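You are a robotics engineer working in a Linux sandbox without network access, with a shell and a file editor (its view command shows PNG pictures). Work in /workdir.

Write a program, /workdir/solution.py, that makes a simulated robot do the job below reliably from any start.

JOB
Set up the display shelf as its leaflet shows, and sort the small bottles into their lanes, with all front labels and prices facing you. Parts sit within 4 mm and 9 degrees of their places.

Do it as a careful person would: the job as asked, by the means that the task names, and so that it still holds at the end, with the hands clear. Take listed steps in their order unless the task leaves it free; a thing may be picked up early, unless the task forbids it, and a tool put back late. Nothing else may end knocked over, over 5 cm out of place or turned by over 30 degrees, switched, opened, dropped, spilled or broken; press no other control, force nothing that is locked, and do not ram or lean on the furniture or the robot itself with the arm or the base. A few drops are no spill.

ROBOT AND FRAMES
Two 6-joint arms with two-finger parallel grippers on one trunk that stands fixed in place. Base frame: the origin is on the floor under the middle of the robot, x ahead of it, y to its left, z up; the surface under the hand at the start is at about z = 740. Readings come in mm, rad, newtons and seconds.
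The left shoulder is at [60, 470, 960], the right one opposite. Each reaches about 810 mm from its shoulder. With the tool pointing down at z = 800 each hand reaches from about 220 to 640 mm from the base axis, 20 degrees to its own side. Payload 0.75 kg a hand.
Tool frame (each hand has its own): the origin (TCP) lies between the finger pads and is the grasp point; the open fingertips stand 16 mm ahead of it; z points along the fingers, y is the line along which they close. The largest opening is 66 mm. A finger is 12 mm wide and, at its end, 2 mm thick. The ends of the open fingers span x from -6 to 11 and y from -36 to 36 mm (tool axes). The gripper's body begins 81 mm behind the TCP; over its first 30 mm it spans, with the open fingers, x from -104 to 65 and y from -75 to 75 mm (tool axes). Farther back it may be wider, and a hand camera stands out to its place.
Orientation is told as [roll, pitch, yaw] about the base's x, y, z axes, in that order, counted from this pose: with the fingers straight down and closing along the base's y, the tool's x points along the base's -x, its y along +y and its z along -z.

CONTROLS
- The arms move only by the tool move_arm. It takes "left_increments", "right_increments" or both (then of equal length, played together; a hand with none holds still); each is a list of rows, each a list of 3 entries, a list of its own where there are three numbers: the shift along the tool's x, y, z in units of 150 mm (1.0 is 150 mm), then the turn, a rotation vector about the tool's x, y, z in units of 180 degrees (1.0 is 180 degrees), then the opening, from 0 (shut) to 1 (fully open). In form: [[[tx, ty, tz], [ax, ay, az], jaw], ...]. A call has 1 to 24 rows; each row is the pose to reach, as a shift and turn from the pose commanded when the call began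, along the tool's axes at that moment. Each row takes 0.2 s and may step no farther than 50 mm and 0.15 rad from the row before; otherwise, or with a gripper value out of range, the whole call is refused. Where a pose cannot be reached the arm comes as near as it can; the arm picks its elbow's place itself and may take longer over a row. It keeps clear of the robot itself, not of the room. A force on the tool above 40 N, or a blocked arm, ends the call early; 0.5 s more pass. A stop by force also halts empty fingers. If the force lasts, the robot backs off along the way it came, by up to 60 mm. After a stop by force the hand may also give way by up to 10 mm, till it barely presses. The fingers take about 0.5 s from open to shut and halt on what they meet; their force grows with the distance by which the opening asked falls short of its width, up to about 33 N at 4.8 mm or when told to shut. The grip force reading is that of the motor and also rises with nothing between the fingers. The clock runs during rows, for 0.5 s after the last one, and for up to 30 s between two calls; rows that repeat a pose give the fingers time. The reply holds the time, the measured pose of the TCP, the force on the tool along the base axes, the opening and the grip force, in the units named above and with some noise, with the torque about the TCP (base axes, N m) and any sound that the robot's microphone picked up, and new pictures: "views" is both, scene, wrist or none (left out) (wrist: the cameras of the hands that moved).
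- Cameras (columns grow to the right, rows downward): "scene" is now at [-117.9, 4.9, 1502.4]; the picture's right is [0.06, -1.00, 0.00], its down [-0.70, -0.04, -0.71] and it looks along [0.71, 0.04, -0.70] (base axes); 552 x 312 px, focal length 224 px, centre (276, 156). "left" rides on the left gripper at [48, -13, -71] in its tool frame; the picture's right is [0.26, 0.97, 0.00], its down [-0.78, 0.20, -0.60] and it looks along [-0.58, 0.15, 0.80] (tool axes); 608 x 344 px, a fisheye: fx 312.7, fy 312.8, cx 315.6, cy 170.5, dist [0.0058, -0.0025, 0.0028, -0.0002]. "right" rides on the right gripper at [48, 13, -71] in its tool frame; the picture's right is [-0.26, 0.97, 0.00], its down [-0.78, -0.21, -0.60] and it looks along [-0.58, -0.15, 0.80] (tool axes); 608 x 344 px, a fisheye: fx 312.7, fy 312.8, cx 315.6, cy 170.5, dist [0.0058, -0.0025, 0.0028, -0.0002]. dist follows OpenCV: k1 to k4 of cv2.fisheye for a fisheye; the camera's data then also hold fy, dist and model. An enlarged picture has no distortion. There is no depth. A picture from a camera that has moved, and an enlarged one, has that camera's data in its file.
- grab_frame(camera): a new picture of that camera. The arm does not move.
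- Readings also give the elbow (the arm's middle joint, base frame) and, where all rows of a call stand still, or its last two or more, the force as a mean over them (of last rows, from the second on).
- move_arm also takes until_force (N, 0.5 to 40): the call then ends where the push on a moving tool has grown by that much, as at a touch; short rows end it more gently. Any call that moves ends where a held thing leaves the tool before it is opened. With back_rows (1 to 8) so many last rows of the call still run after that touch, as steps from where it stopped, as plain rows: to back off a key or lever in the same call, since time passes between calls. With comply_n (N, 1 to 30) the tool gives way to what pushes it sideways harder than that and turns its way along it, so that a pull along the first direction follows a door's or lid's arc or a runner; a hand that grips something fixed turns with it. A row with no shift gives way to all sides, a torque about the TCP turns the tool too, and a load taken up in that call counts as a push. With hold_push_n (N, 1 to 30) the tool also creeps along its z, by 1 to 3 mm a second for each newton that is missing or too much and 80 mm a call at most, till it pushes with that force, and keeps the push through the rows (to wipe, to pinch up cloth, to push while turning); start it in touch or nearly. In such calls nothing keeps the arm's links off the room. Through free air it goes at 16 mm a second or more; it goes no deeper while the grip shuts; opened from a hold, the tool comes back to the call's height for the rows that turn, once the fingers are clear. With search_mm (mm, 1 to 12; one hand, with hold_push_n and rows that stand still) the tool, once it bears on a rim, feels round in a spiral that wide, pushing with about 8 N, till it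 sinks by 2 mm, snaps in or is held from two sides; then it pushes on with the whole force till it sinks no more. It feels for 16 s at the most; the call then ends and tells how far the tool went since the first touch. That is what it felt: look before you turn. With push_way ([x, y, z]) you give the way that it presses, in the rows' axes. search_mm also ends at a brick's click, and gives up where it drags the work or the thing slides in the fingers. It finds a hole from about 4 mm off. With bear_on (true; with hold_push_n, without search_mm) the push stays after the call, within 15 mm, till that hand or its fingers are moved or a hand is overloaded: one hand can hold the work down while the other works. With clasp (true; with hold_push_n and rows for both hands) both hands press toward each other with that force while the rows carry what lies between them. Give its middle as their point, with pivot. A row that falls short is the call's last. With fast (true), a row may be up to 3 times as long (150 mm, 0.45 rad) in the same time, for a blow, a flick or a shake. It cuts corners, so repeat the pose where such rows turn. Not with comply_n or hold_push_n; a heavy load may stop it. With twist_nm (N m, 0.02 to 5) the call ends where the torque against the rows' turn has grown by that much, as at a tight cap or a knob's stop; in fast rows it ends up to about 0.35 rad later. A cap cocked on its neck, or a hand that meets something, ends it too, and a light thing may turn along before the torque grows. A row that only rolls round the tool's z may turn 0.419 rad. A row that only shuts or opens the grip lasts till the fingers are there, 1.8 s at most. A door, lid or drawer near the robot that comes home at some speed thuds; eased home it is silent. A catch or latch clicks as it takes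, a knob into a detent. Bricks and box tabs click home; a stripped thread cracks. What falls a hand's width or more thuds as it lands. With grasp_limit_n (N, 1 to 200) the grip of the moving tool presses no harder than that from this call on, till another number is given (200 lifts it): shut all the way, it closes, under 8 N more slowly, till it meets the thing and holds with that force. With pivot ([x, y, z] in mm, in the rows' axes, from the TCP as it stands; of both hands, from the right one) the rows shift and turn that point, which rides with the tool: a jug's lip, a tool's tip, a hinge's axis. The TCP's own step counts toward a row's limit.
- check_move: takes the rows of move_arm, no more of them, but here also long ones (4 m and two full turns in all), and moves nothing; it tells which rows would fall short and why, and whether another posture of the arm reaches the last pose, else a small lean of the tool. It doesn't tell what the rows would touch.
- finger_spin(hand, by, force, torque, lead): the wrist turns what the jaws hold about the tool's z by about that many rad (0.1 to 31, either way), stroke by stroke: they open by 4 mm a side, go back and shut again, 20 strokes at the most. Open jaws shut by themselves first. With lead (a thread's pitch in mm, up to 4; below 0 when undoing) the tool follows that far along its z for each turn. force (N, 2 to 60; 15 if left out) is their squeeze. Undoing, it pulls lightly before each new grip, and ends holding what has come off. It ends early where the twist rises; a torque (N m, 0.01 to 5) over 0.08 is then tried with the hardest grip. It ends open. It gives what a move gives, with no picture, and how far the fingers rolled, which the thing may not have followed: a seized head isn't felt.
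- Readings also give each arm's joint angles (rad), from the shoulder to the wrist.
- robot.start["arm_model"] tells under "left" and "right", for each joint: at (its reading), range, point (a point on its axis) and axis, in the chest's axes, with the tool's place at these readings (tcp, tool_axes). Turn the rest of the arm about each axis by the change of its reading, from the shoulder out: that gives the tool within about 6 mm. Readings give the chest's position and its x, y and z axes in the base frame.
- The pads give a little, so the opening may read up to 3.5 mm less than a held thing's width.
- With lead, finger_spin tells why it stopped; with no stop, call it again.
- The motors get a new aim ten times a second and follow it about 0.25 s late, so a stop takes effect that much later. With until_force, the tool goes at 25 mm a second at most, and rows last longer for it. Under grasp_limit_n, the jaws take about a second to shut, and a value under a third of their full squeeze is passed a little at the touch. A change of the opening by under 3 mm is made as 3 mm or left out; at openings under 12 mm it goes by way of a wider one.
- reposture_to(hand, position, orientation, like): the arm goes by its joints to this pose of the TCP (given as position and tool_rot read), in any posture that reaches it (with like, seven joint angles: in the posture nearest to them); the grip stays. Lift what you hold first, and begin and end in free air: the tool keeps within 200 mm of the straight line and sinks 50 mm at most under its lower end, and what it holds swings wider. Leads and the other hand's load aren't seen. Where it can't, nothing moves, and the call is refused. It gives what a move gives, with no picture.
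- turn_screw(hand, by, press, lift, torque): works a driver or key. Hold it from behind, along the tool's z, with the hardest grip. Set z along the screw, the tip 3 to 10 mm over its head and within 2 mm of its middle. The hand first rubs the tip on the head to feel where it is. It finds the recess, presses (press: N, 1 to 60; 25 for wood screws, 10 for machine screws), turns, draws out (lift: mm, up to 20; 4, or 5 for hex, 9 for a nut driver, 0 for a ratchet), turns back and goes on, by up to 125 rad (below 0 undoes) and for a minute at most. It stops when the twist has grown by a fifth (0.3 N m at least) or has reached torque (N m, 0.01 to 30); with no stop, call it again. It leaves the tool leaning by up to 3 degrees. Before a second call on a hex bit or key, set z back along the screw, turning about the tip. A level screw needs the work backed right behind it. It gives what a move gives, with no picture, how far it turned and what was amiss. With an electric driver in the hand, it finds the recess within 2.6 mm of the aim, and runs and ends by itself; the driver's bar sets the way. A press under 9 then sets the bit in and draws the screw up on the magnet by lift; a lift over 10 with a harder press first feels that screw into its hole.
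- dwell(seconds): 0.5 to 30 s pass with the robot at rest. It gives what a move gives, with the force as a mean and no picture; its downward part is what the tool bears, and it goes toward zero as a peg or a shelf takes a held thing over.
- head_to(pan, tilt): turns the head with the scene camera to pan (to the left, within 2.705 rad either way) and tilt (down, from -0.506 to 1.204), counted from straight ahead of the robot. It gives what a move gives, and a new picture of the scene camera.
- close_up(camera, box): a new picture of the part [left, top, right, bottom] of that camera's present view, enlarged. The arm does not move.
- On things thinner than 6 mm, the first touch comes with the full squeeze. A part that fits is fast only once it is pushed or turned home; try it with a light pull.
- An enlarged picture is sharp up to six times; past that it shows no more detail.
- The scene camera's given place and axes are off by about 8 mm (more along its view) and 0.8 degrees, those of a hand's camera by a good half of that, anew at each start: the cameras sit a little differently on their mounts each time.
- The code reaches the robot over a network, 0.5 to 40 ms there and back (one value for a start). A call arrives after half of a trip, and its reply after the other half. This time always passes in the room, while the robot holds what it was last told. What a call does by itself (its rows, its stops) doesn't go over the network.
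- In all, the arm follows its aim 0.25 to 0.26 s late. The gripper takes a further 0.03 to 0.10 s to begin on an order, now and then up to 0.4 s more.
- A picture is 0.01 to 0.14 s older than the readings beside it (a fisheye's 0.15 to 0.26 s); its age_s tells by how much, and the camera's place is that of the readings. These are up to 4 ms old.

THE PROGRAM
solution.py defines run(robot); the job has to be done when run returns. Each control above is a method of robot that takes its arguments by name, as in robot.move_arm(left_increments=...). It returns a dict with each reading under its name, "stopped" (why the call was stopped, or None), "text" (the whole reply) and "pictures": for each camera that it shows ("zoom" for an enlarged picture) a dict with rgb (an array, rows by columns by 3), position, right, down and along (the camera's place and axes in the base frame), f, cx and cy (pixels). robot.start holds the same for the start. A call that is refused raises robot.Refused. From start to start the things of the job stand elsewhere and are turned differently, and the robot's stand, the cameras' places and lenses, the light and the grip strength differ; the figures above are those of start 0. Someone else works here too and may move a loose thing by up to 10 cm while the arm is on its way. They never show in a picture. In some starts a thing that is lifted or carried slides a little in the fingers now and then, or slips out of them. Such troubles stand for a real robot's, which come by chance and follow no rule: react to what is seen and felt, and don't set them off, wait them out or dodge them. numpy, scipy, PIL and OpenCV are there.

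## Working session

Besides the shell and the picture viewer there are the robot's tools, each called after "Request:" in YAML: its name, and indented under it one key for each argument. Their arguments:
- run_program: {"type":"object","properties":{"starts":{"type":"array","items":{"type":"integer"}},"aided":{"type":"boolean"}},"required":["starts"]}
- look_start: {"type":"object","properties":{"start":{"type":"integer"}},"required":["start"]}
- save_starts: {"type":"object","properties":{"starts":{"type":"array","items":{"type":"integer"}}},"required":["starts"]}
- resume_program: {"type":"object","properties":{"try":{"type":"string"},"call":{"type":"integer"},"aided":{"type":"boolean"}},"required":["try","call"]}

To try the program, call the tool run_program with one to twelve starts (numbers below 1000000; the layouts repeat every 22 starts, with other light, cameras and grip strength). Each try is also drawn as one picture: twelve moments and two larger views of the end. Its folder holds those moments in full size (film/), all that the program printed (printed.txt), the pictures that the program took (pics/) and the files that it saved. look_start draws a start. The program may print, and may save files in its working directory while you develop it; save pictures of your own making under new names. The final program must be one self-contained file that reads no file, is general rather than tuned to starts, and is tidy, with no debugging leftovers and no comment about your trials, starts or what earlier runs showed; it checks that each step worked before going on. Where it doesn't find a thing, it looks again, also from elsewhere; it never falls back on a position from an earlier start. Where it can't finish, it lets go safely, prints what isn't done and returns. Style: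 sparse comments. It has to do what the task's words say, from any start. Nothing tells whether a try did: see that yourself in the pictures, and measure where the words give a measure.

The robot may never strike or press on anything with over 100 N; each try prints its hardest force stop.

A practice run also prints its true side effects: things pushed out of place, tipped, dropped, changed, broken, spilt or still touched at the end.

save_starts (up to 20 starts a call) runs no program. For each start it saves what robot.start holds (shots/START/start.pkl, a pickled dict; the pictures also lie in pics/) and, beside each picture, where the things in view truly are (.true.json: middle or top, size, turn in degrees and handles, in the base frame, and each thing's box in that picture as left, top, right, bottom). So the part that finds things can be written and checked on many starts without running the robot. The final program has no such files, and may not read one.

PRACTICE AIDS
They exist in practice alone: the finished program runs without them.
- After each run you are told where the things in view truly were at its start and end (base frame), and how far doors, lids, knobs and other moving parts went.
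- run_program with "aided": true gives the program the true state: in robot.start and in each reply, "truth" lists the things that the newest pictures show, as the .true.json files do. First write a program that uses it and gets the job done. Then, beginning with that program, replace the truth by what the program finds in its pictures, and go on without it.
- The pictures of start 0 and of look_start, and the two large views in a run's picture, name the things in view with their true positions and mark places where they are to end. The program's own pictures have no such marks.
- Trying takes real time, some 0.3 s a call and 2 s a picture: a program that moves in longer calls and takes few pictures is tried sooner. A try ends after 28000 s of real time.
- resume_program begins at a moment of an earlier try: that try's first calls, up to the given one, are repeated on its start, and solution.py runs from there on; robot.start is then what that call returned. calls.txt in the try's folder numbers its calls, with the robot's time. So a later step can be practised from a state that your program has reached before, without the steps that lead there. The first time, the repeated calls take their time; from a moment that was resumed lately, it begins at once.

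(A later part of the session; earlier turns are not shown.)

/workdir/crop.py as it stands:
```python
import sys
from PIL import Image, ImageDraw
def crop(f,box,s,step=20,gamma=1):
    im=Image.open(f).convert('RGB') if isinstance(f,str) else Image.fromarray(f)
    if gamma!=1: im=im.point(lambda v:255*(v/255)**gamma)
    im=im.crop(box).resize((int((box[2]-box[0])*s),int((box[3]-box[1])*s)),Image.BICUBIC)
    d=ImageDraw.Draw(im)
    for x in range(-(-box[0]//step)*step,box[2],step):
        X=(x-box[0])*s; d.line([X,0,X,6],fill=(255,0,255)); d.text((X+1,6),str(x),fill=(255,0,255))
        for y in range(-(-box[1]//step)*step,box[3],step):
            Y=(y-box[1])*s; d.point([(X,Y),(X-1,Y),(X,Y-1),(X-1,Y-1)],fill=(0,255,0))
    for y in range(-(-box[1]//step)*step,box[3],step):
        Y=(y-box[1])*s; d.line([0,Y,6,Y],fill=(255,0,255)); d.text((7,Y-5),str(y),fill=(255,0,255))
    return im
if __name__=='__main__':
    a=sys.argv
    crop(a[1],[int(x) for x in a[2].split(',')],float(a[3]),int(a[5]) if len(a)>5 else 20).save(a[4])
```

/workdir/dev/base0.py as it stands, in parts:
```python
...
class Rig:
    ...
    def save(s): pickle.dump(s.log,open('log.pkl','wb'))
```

View /workdir/m.png

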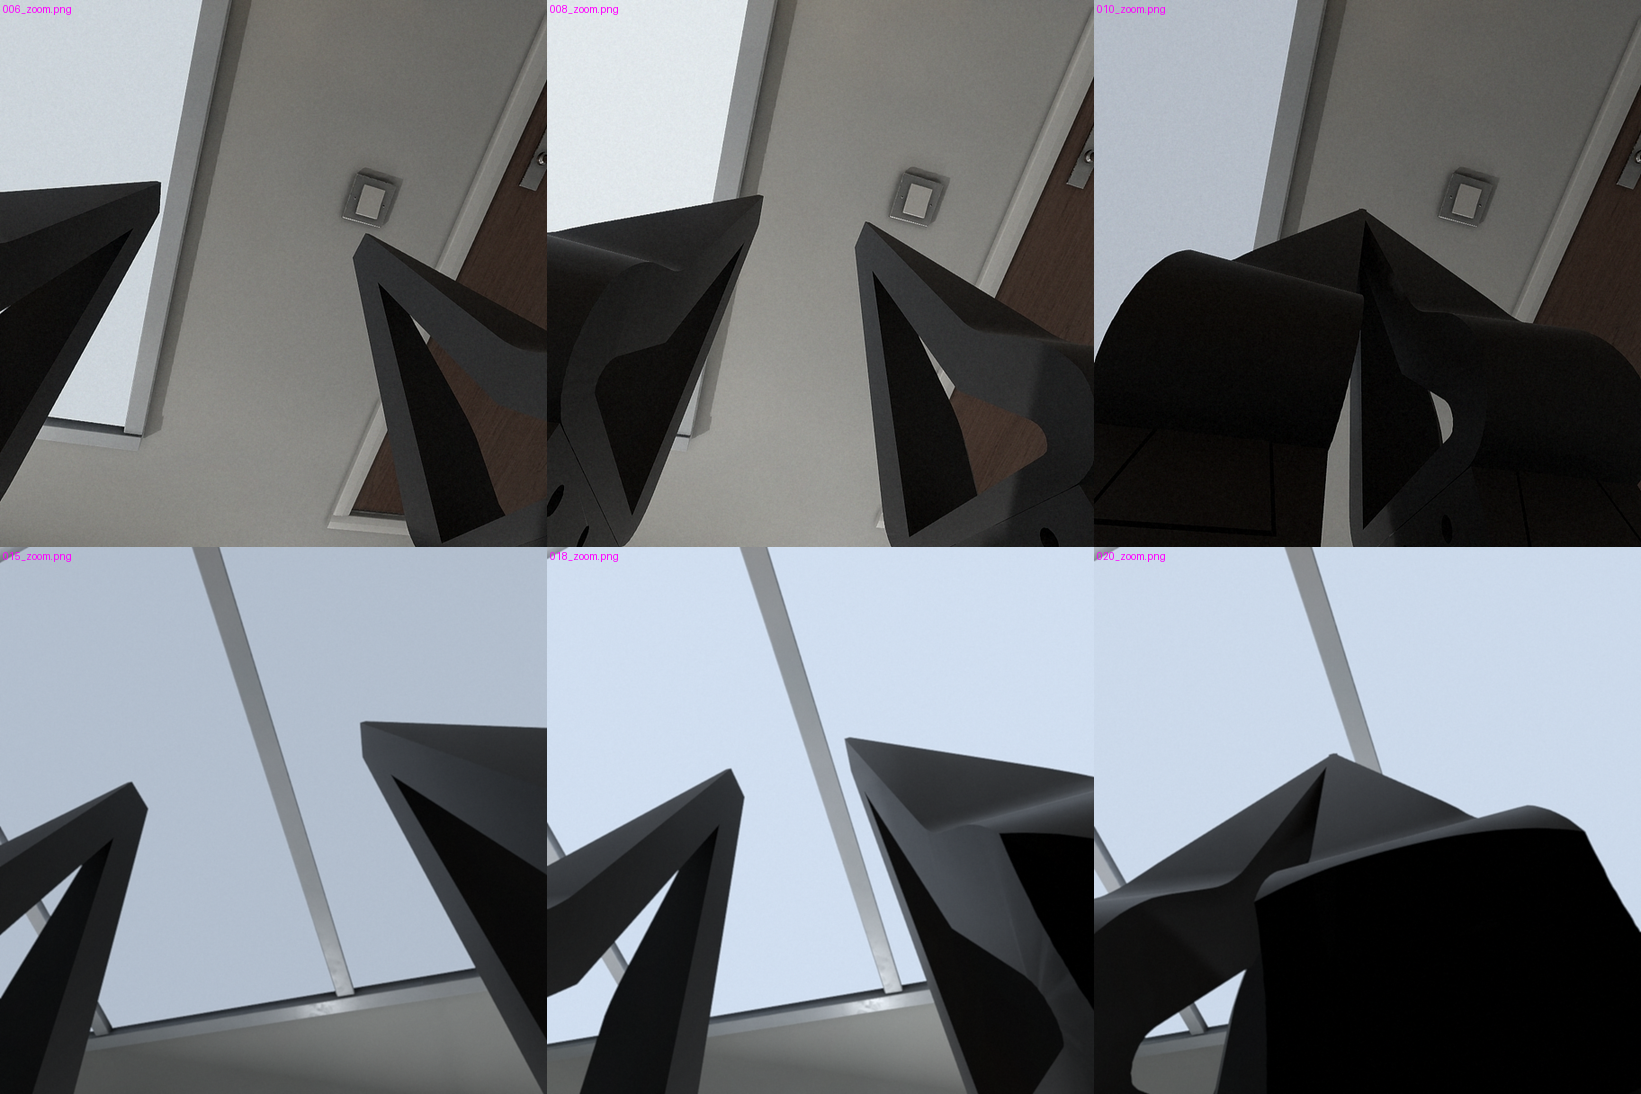

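View /workdir/m1.png

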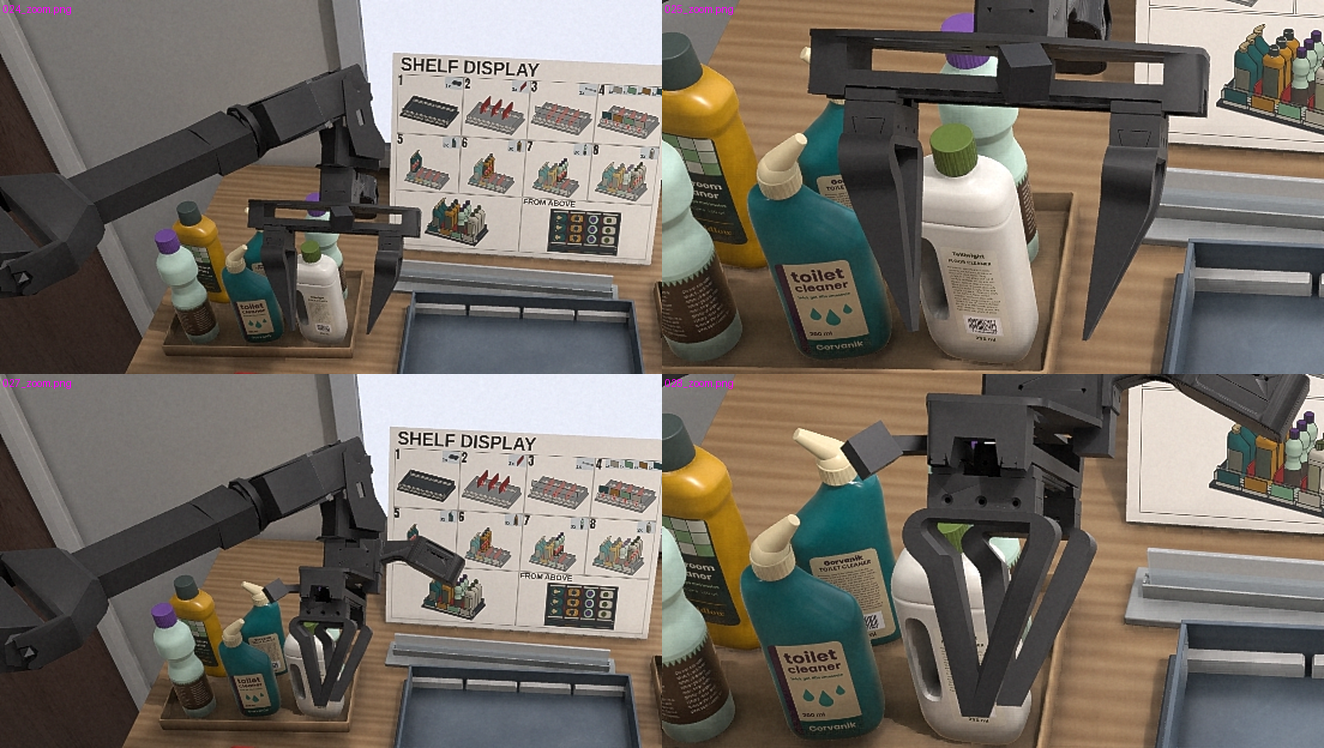

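```bash
cd /workdir; rm -f m*.png; cat > dev/bp.py <<'E'
import numpy as np, json, pickle
from scipy.spatial.transform import Rotation as Rot
np.set_printoptions(suppress=True,precision=1,linewidth=150)
def ray(f,u,v):
    c=json.load(open(f+'.json'))
    R=Rot.from_rotvec([0,-.6,0],degrees=True).as_matrix()@np.array([c['right'],c['down'],c['along']]).T
    return np.array(c['position'])+[-1.7,1.6,9.2],R@[(u-c['cx'])/c['f'],(v-c['cy'])/c['f'],1]
def bp(f,u,v,z):
    o,d=ray(f,u,v); return o+d*(740+z-o[2])/d[2]
def onplane(f,u,v,p,R,ax,off=0):
    o,d=ray(f,u,v); o=R.T@(o-p); d=R.T@d; return o+d*(off-o[ax])/d[ax]
def rel(p,c,yaw): return Rot.from_euler('z',-yaw,degrees=True).apply(p-[c[0],c[1],740])
if __name__=='__main__':
    D='runs/003_start3/pics/'
    print('div',[rel(bp(D+'008_zoom',*a),(371,256.6),-2) for a in[(101,236,4),(433,265,4),(462,134,4),(115,213,18),(118,229,4),(414,240,18),(412,254,4)]])
    print('tic',[rel(bp(D+'009_zoom',*a),(339.7,-338.2),-15) for a in[(103,74,4),(85,203,4),(452,160,4),(459,308,4),(110,171,18),(110,185,4),(250,209,18),(248,223,4)]])
    print('tray',[rel(bp(D+'010_zoom',*a),(563.7,333.8),2) for a in[(117,269,24),(416,274,24),(431,151,24),(123,284,0)]])
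    a,b=bp(D+'001_zoom',91,270,2),bp(D+'001_zoom',418,291,2);print('leaf',a,b,np.linalg.norm(a-b))
    for z in(120,150,180,210,240):
        c,d=bp(D+'001_zoom',96,27,z),bp(D+'001_zoom',449,43,z);print(z,c,d,np.linalg.norm(c-d))
    log=pickle.load(open('runs/005_start3/log.pkl','rb'))
    D='runs/005_start3/pics/'
    def pose(i): r=log[i][2]; return np.array(r['left_position']),Rot.from_euler('xyz',r['left_tool_rot']).as_matrix()@np.diag([-1.,1,-1])
    p,R=pose(22)
    for n,a in dict(tip0=(962,714),tip1=(984,716),w0=(903,535),w1=(1062,543),top0=(925,508),top1=(1045,515),notch=(975,683)).items(): print(n,onplane(D+'028_zoom',(a[0]-662)/1.2,(a[1]-374)/1.2,p,R,1,-33))
    for n,a in dict(c0=(841,447),c1=(884,421),c2=(902,452),c3=(862,481)).items(): print(n,onplane(D+'028_zoom',(a[0]-662)/1.2,(a[1]-374)/1.2,p,R,1,-13))
    for n,a in dict(b0=(927,394),b1=(1033,398),b2=(927,462),b3=(1033,467)).items(): print(n,onplane(D+'028_zoom',(a[0]-662)/1.2,(a[1]-374)/1.2,p,R,1,-75))
    for n,a in dict(k0=(420,533),k1=(464,558),k2=(452,584),k3=(405,558),k4=(380,542),w0=(322,530),w1=(388,500),w2=(362,438),w3=(232,480),w4=(252,520),e0=(60,540),e1=(100,590)).items(): print(n,onplane(D+'027_zoom',(a[0])/1.2,(a[1]-374)/1.2,p,R,1,0))
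    p,R=pose(19)
    for n,a,x in [('tip',(1086,340),4),('tipl',(908,330),4),('sh',(1160,180),28),('sh',(1110,175),28),('sh',(838,140),28),('sh',(888,145),28),('b',(1210,58),20),('b',(810,40),20),('b',(1203,112),20)]: print(n,onplane(D+'025_zoom',(a[0]-662)/1.2,(a[1])/1.2,p,R,0,x))
E
python3 dev/bp.py; python3 -c "
from crop import crop
from PIL import Image
R='runs/005_start3/pics/'
crop(R+'040_zoom.png',(140,180,600,560),2.5).save('m.png')
W=Image.new('RGB',(1824,900))
W.paste(crop(R+'006_zoom.png',(0,158,608,608),1.5,50,.6),(0,0));W.paste(crop(R+'015_zoom.png',(0,158,608,608),1.5,50,.6),(912,0));W.crop((0,0,1824,675)).save('m1.png')
"
```

```text
div [array([-43.9,  95.8,   4. ]), array([-43.8, -94.5,   4. ]), array([ 45.1, -93.9,   4. ]), array([-36.8,  86.5,  18. ]), array([-38.5,  87.8,   4. ]), array([-37.4, -84. ,  18. ]), array([-38. , -81.4,   4. ])]
tic [array([45.9, 93.9,  4. ]), array([-42.3,  94.6,   4. ]), array([ 50.1, -96.2,   4. ]), array([-41.8, -95.7,   4. ]), array([-27.3,  86.1,  18. ]), array([-26.7,  82.8,   4. ]), array([-26.8,  13. ,  18. ]), array([-26.4,   9.9,   4. ])]
tray [array([-83.7, 131.5,  24. ]), array([ -81.8, -138. ,   24. ]), array([  77.4, -131.7,   24. ]), array([-81.6, 134.2,   0. ])]
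leaf [723.7 179.7 742. ] [ 710.5 -242.1  742. ] 422.01799746305664
120 [1153.6  221.6  860. ] [1137.5 -317.8  860. ] 539.6042679183867
150 [1094.6  211.6  890. ] [1079.2 -302.8  890. ] 514.6302968638486
180 [1035.5  201.7  920. ] [1020.9 -287.7  920. ] 489.65632580931043
210 [976.5 191.8 950. ] [ 962.7 -272.7  950. ] 464.68235475477235
240 [917.5 181.9 980. ] [ 904.4 -257.7  980. ] 439.7083837002342
tip0 [  6.2 -33.   14.2]
tip1 [ -2.  -33.   14.4]
w0 [ 32.2 -33.  -50.8]
w1 [-27.1 -33.  -51.6]
top0 [ 24.6 -33.  -61.3]
top1 [-20.2 -33.  -61.5]
notch [  2.1 -33.    2.4]
c0 [ 63.4 -13.  -83.4]
c1 [ 47.4 -13.  -94.3]
c2 [ 39.8 -13.  -83. ]
c3 [ 54.6 -13.  -70.9]
b0 [ 15.5 -75.  -98.7]
b1 [-21.2 -75.  -99.6]
b2 [ 14.1 -75.  -75.4]
b3 [-22.6 -75.  -76. ]
k0 [ -72.    0. -144.]
k1 [-112.8    0.  -124.2]
k2 [-103.6    0.  -100.3]
k3 [ -59.9    0.  -120.9]
k4 [ -36.5    0.  -133.8]
w0 [  16.4    0.  -141.3]
w1 [ -41.4    0.  -171.7]
w2 [ -14.6    0.  -225.5]
w3 [ 100.4    0.  -181.1]
w4 [  80.3    0.  -146.4]
e0 [ 254.4    0.  -117.7]
e1 [215.3   0.  -74.8]
tip [  4.  -36.2  14.5]
tipl [ 4.  33.5 15.4]
sh [ 28.  -63.8 -49.1]
sh [ 28.  -45.1 -49.7]
sh [ 28.   57.5 -56. ]
sh [ 28.   38.6 -55.4]
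b [ 20.  -78.8 -96.1]
b [ 20.   72.9 -93.2]
b [ 20.  -77.4 -75.8]
```

View /workdir/m.png

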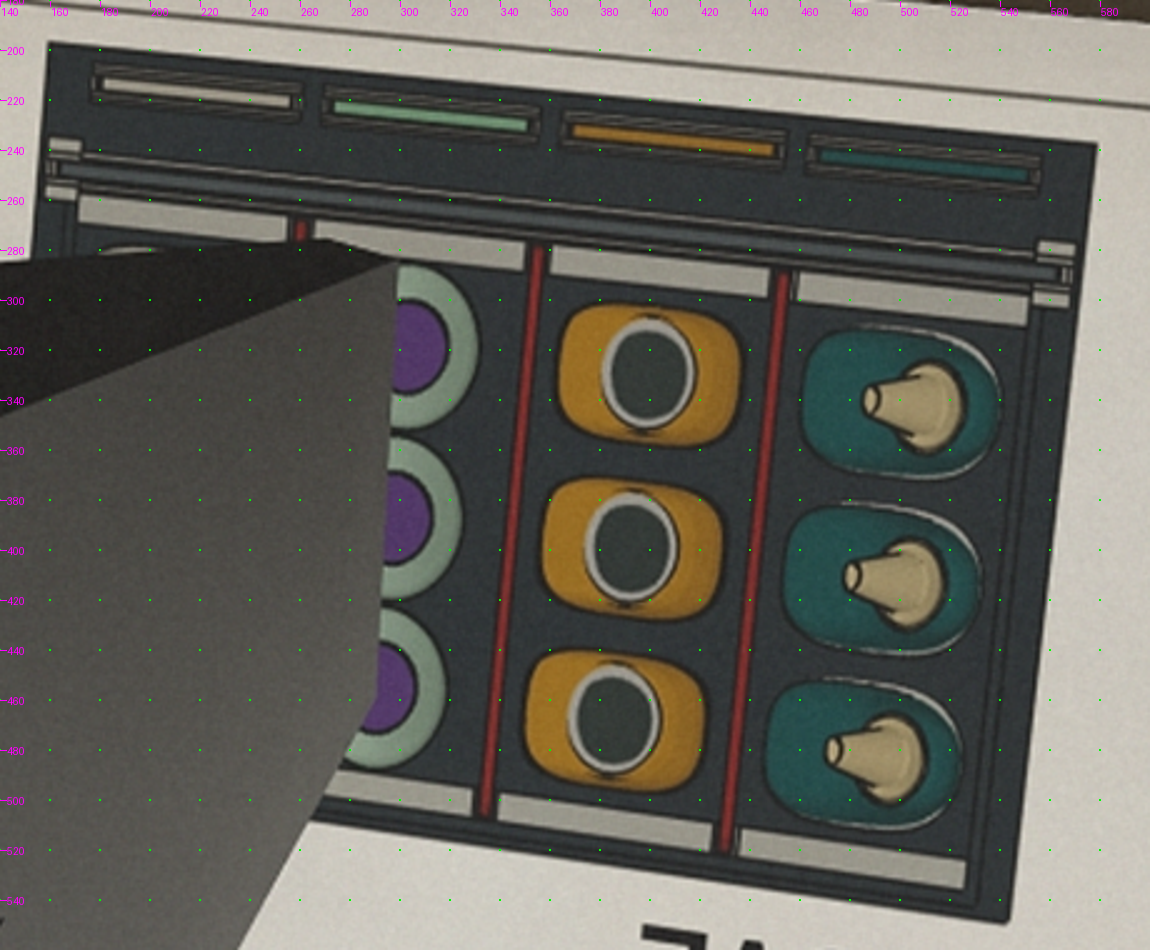

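View /workdir/m1.png

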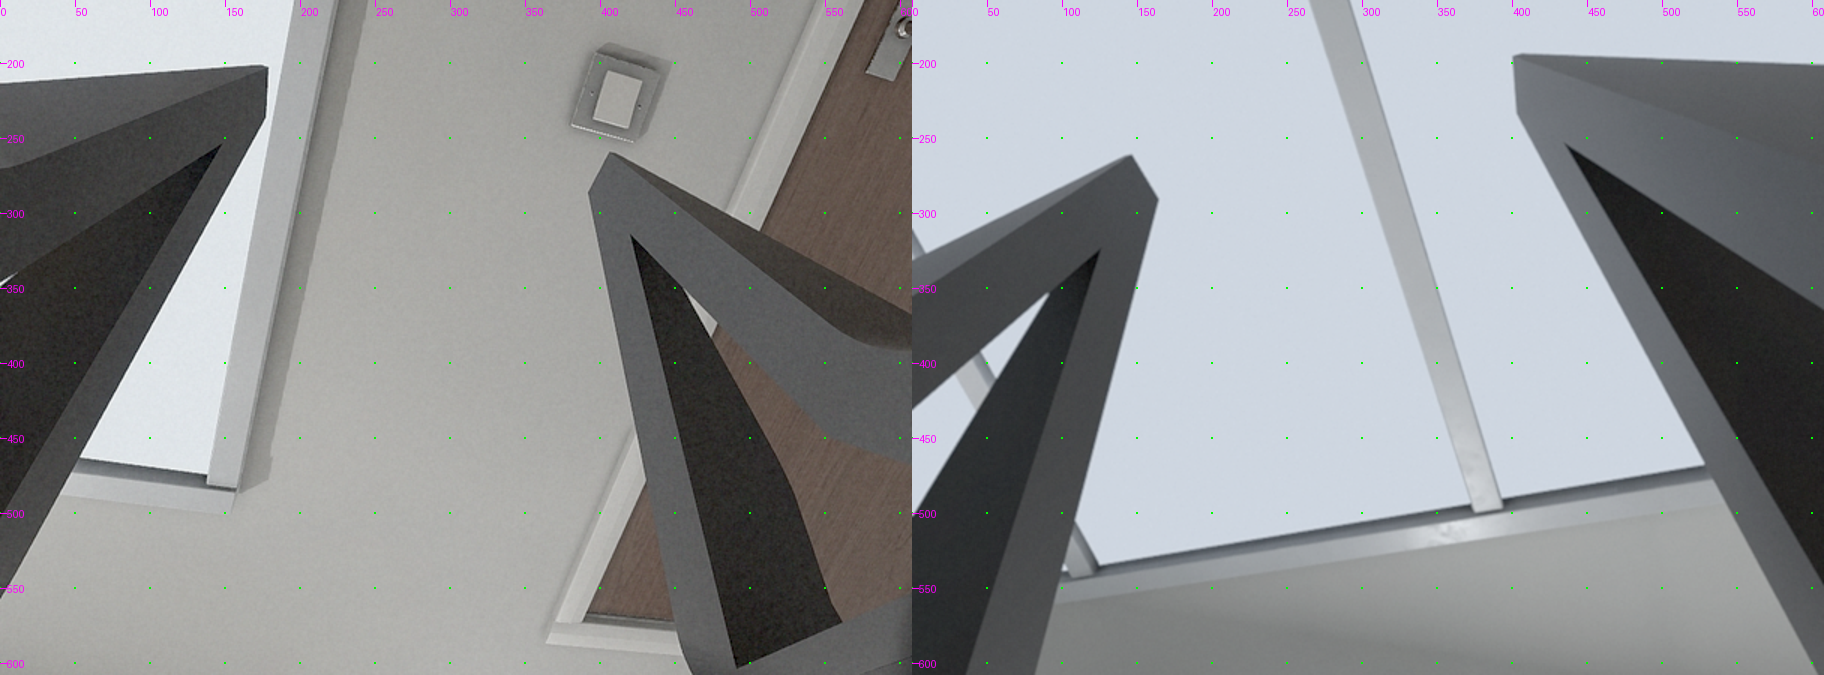

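```bash
cd /workdir; rm -f m*.png; python3 -c "
import numpy as np,cv2,json
np.set_printoptions(suppress=True,precision=1)
P=78.;k=78/78.65
a=np.array([(487,790),(728,826),(536,271),(782,299),(197,93),(431,116),(673,141),(923,165),(1052,273),(64,169)],float)
b=np.array([(159.85*k,0),(159.85*k,P),(15.08*k,0),(15.08*k,P),(-25,-1.5*P),(-25,-.5*P),(-25,.5*P),(-25,1.5*P),(0,160),(0,-160)])
H,_=cv2.findHomography(a,b)
f=lambda p:cv2.perspectiveTransform(np.array([p],float),H)[0]
print(f(a)-b)
print(f([(48,42),(1097,143),(1009,923),(648,373),(631,547),(614,719),(900,402),(881,578),(862,753),(930,406),(870,400),(409,346),(393,518),(377,689),(539,243),(484,820),(785,271),(724,855)]))
cam={'left':([48,-13,-71],[[.26,.97,0],[-.78,.2,-.6],[-.58,.15,.8]])}
import pickle
from scipy.spatial.transform import Rotation as Rot
for h in('left','right'):
  o=[]
  for s in range(24):
    d=pickle.load(open(f'shots/{s}/start.pkl','rb'));c=d['pictures'][h]
    R=Rot.from_euler('xyz',d[h+'_tool_rot']).as_matrix()@np.diag([-1.,1,-1])
    o.append(np.r_[R.T@(c['position']-d[h+'_position']),Rot.from_matrix(R.T@np.array([c['right'],c['down'],c['along']]).T).as_rotvec(degrees=True)])
  print(np.mean(o,0).round(2).tolist(),np.std(o,0).round(2).tolist())
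  m=np.mean(o,0);Rc=Rot.from_rotvec(m[3:],degrees=True).as_matrix()
  c=json.load(open('runs/005_start3/pics/%s_zoom.json'%('006' if h=='left' else '015')))
  pts={'left':[(268,67,-33),(266,117,-33),(222,143,-33),(0,600,-33),(0,170,-33),(610,153,33),(588,192,33),(630,235,33),(675,600,33),(830,325,33)],'right':[(1131,156,-33),(1159,199,-33),(1100,250,-33),(1035,670,-33),(912,290,-33),(1513,56,33),(1517,113,33),(1565,143,33),(1815,670,33)]}[h]
  for u,v,y in pts:
    u=(u-(912 if h=='right' else 0))/1.5;v=v/1.5+158
    d=Rc@[(u-c['cx'])/c['f'],(v-c['cy'])/c['f'],1];print(m[:3]+d*(y-m[1])/d[1],end=' ')
  print()
"
python3 -c "
from crop import crop
from PIL import Image
R='runs/003_start3/pics/'
W=Image.new('RGB',(1980,900))
W.paste(crop(R+'010_zoom.png',(100,12,430,312),3),(0,0));W.paste(crop(R+'011_zoom.png',(110,12,440,312),3),(990,0));W.save('m.png')
"
```

```text
[[-0.1  0.2]
 [ 0.2 -0.1]
 [-0.5 -0.3]
 [-0.2  0.2]
 [ 0.1 -0.2]
 [-0.  -0.1]
 [ 0.3  0.2]
 [ 0.   0.3]
 [ 0.1 -0.3]
 [ 0.2  0.1]]
[[ -35.1 -169.3]
 [ -35.3  169.1]
 [ 173.8  167.1]
 [  38.7   38.5]
 [  86.6   38.6]
 [ 134.    38.6]
 [  38.8  117.7]
 [  86.4  117.4]
 [ 134.   117.1]
 [  38.9  127. ]
 [  39.1  108.5]
 [  38.9  -39.1]
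 [  86.9  -38.9]
 [ 134.8  -38.8]
 [   6.7   -0.2]
 [ 166.8    0.2]
 [   7.1   78.2]
 [ 166.8   77.5]]
[48.07, -12.74, -72.43, -31.19, -23.97, 72.42] [0.57, 0.28, 0.35, 0.07, 0.06, 0.07]
[ 11.5 -33.    9.3] [  1.7 -33.   10. ] [  9.  -33.  -12.5] [ -4.4 -33.  -59.6] [ 27.3 -33.  -48.2] [ 8.  33.  16.1] [-2.2 33.  16.6] [ 3.4 33.  -4.6] [-15.3  33.  -51.8] [ 21.5  33.  -40. ] 
[47.91, 12.47, -72.14, -25.72, -33.36, 100.77] [1.01, 1.04, 0.27, 0.06, 0.07, 0.06]
[ 17.5 -33.   -1.1] [  8.4 -33.   -0.6] [ 13.1 -33.  -19.5] [ -5.5 -33.  -59.7] [ 27.3 -33.  -40.8] [ 9.3 33.  20.6] [-2.8 33.  20.9] [ 6.4 33.  -8. ] [ -8.7  33.  -62.4] 
```

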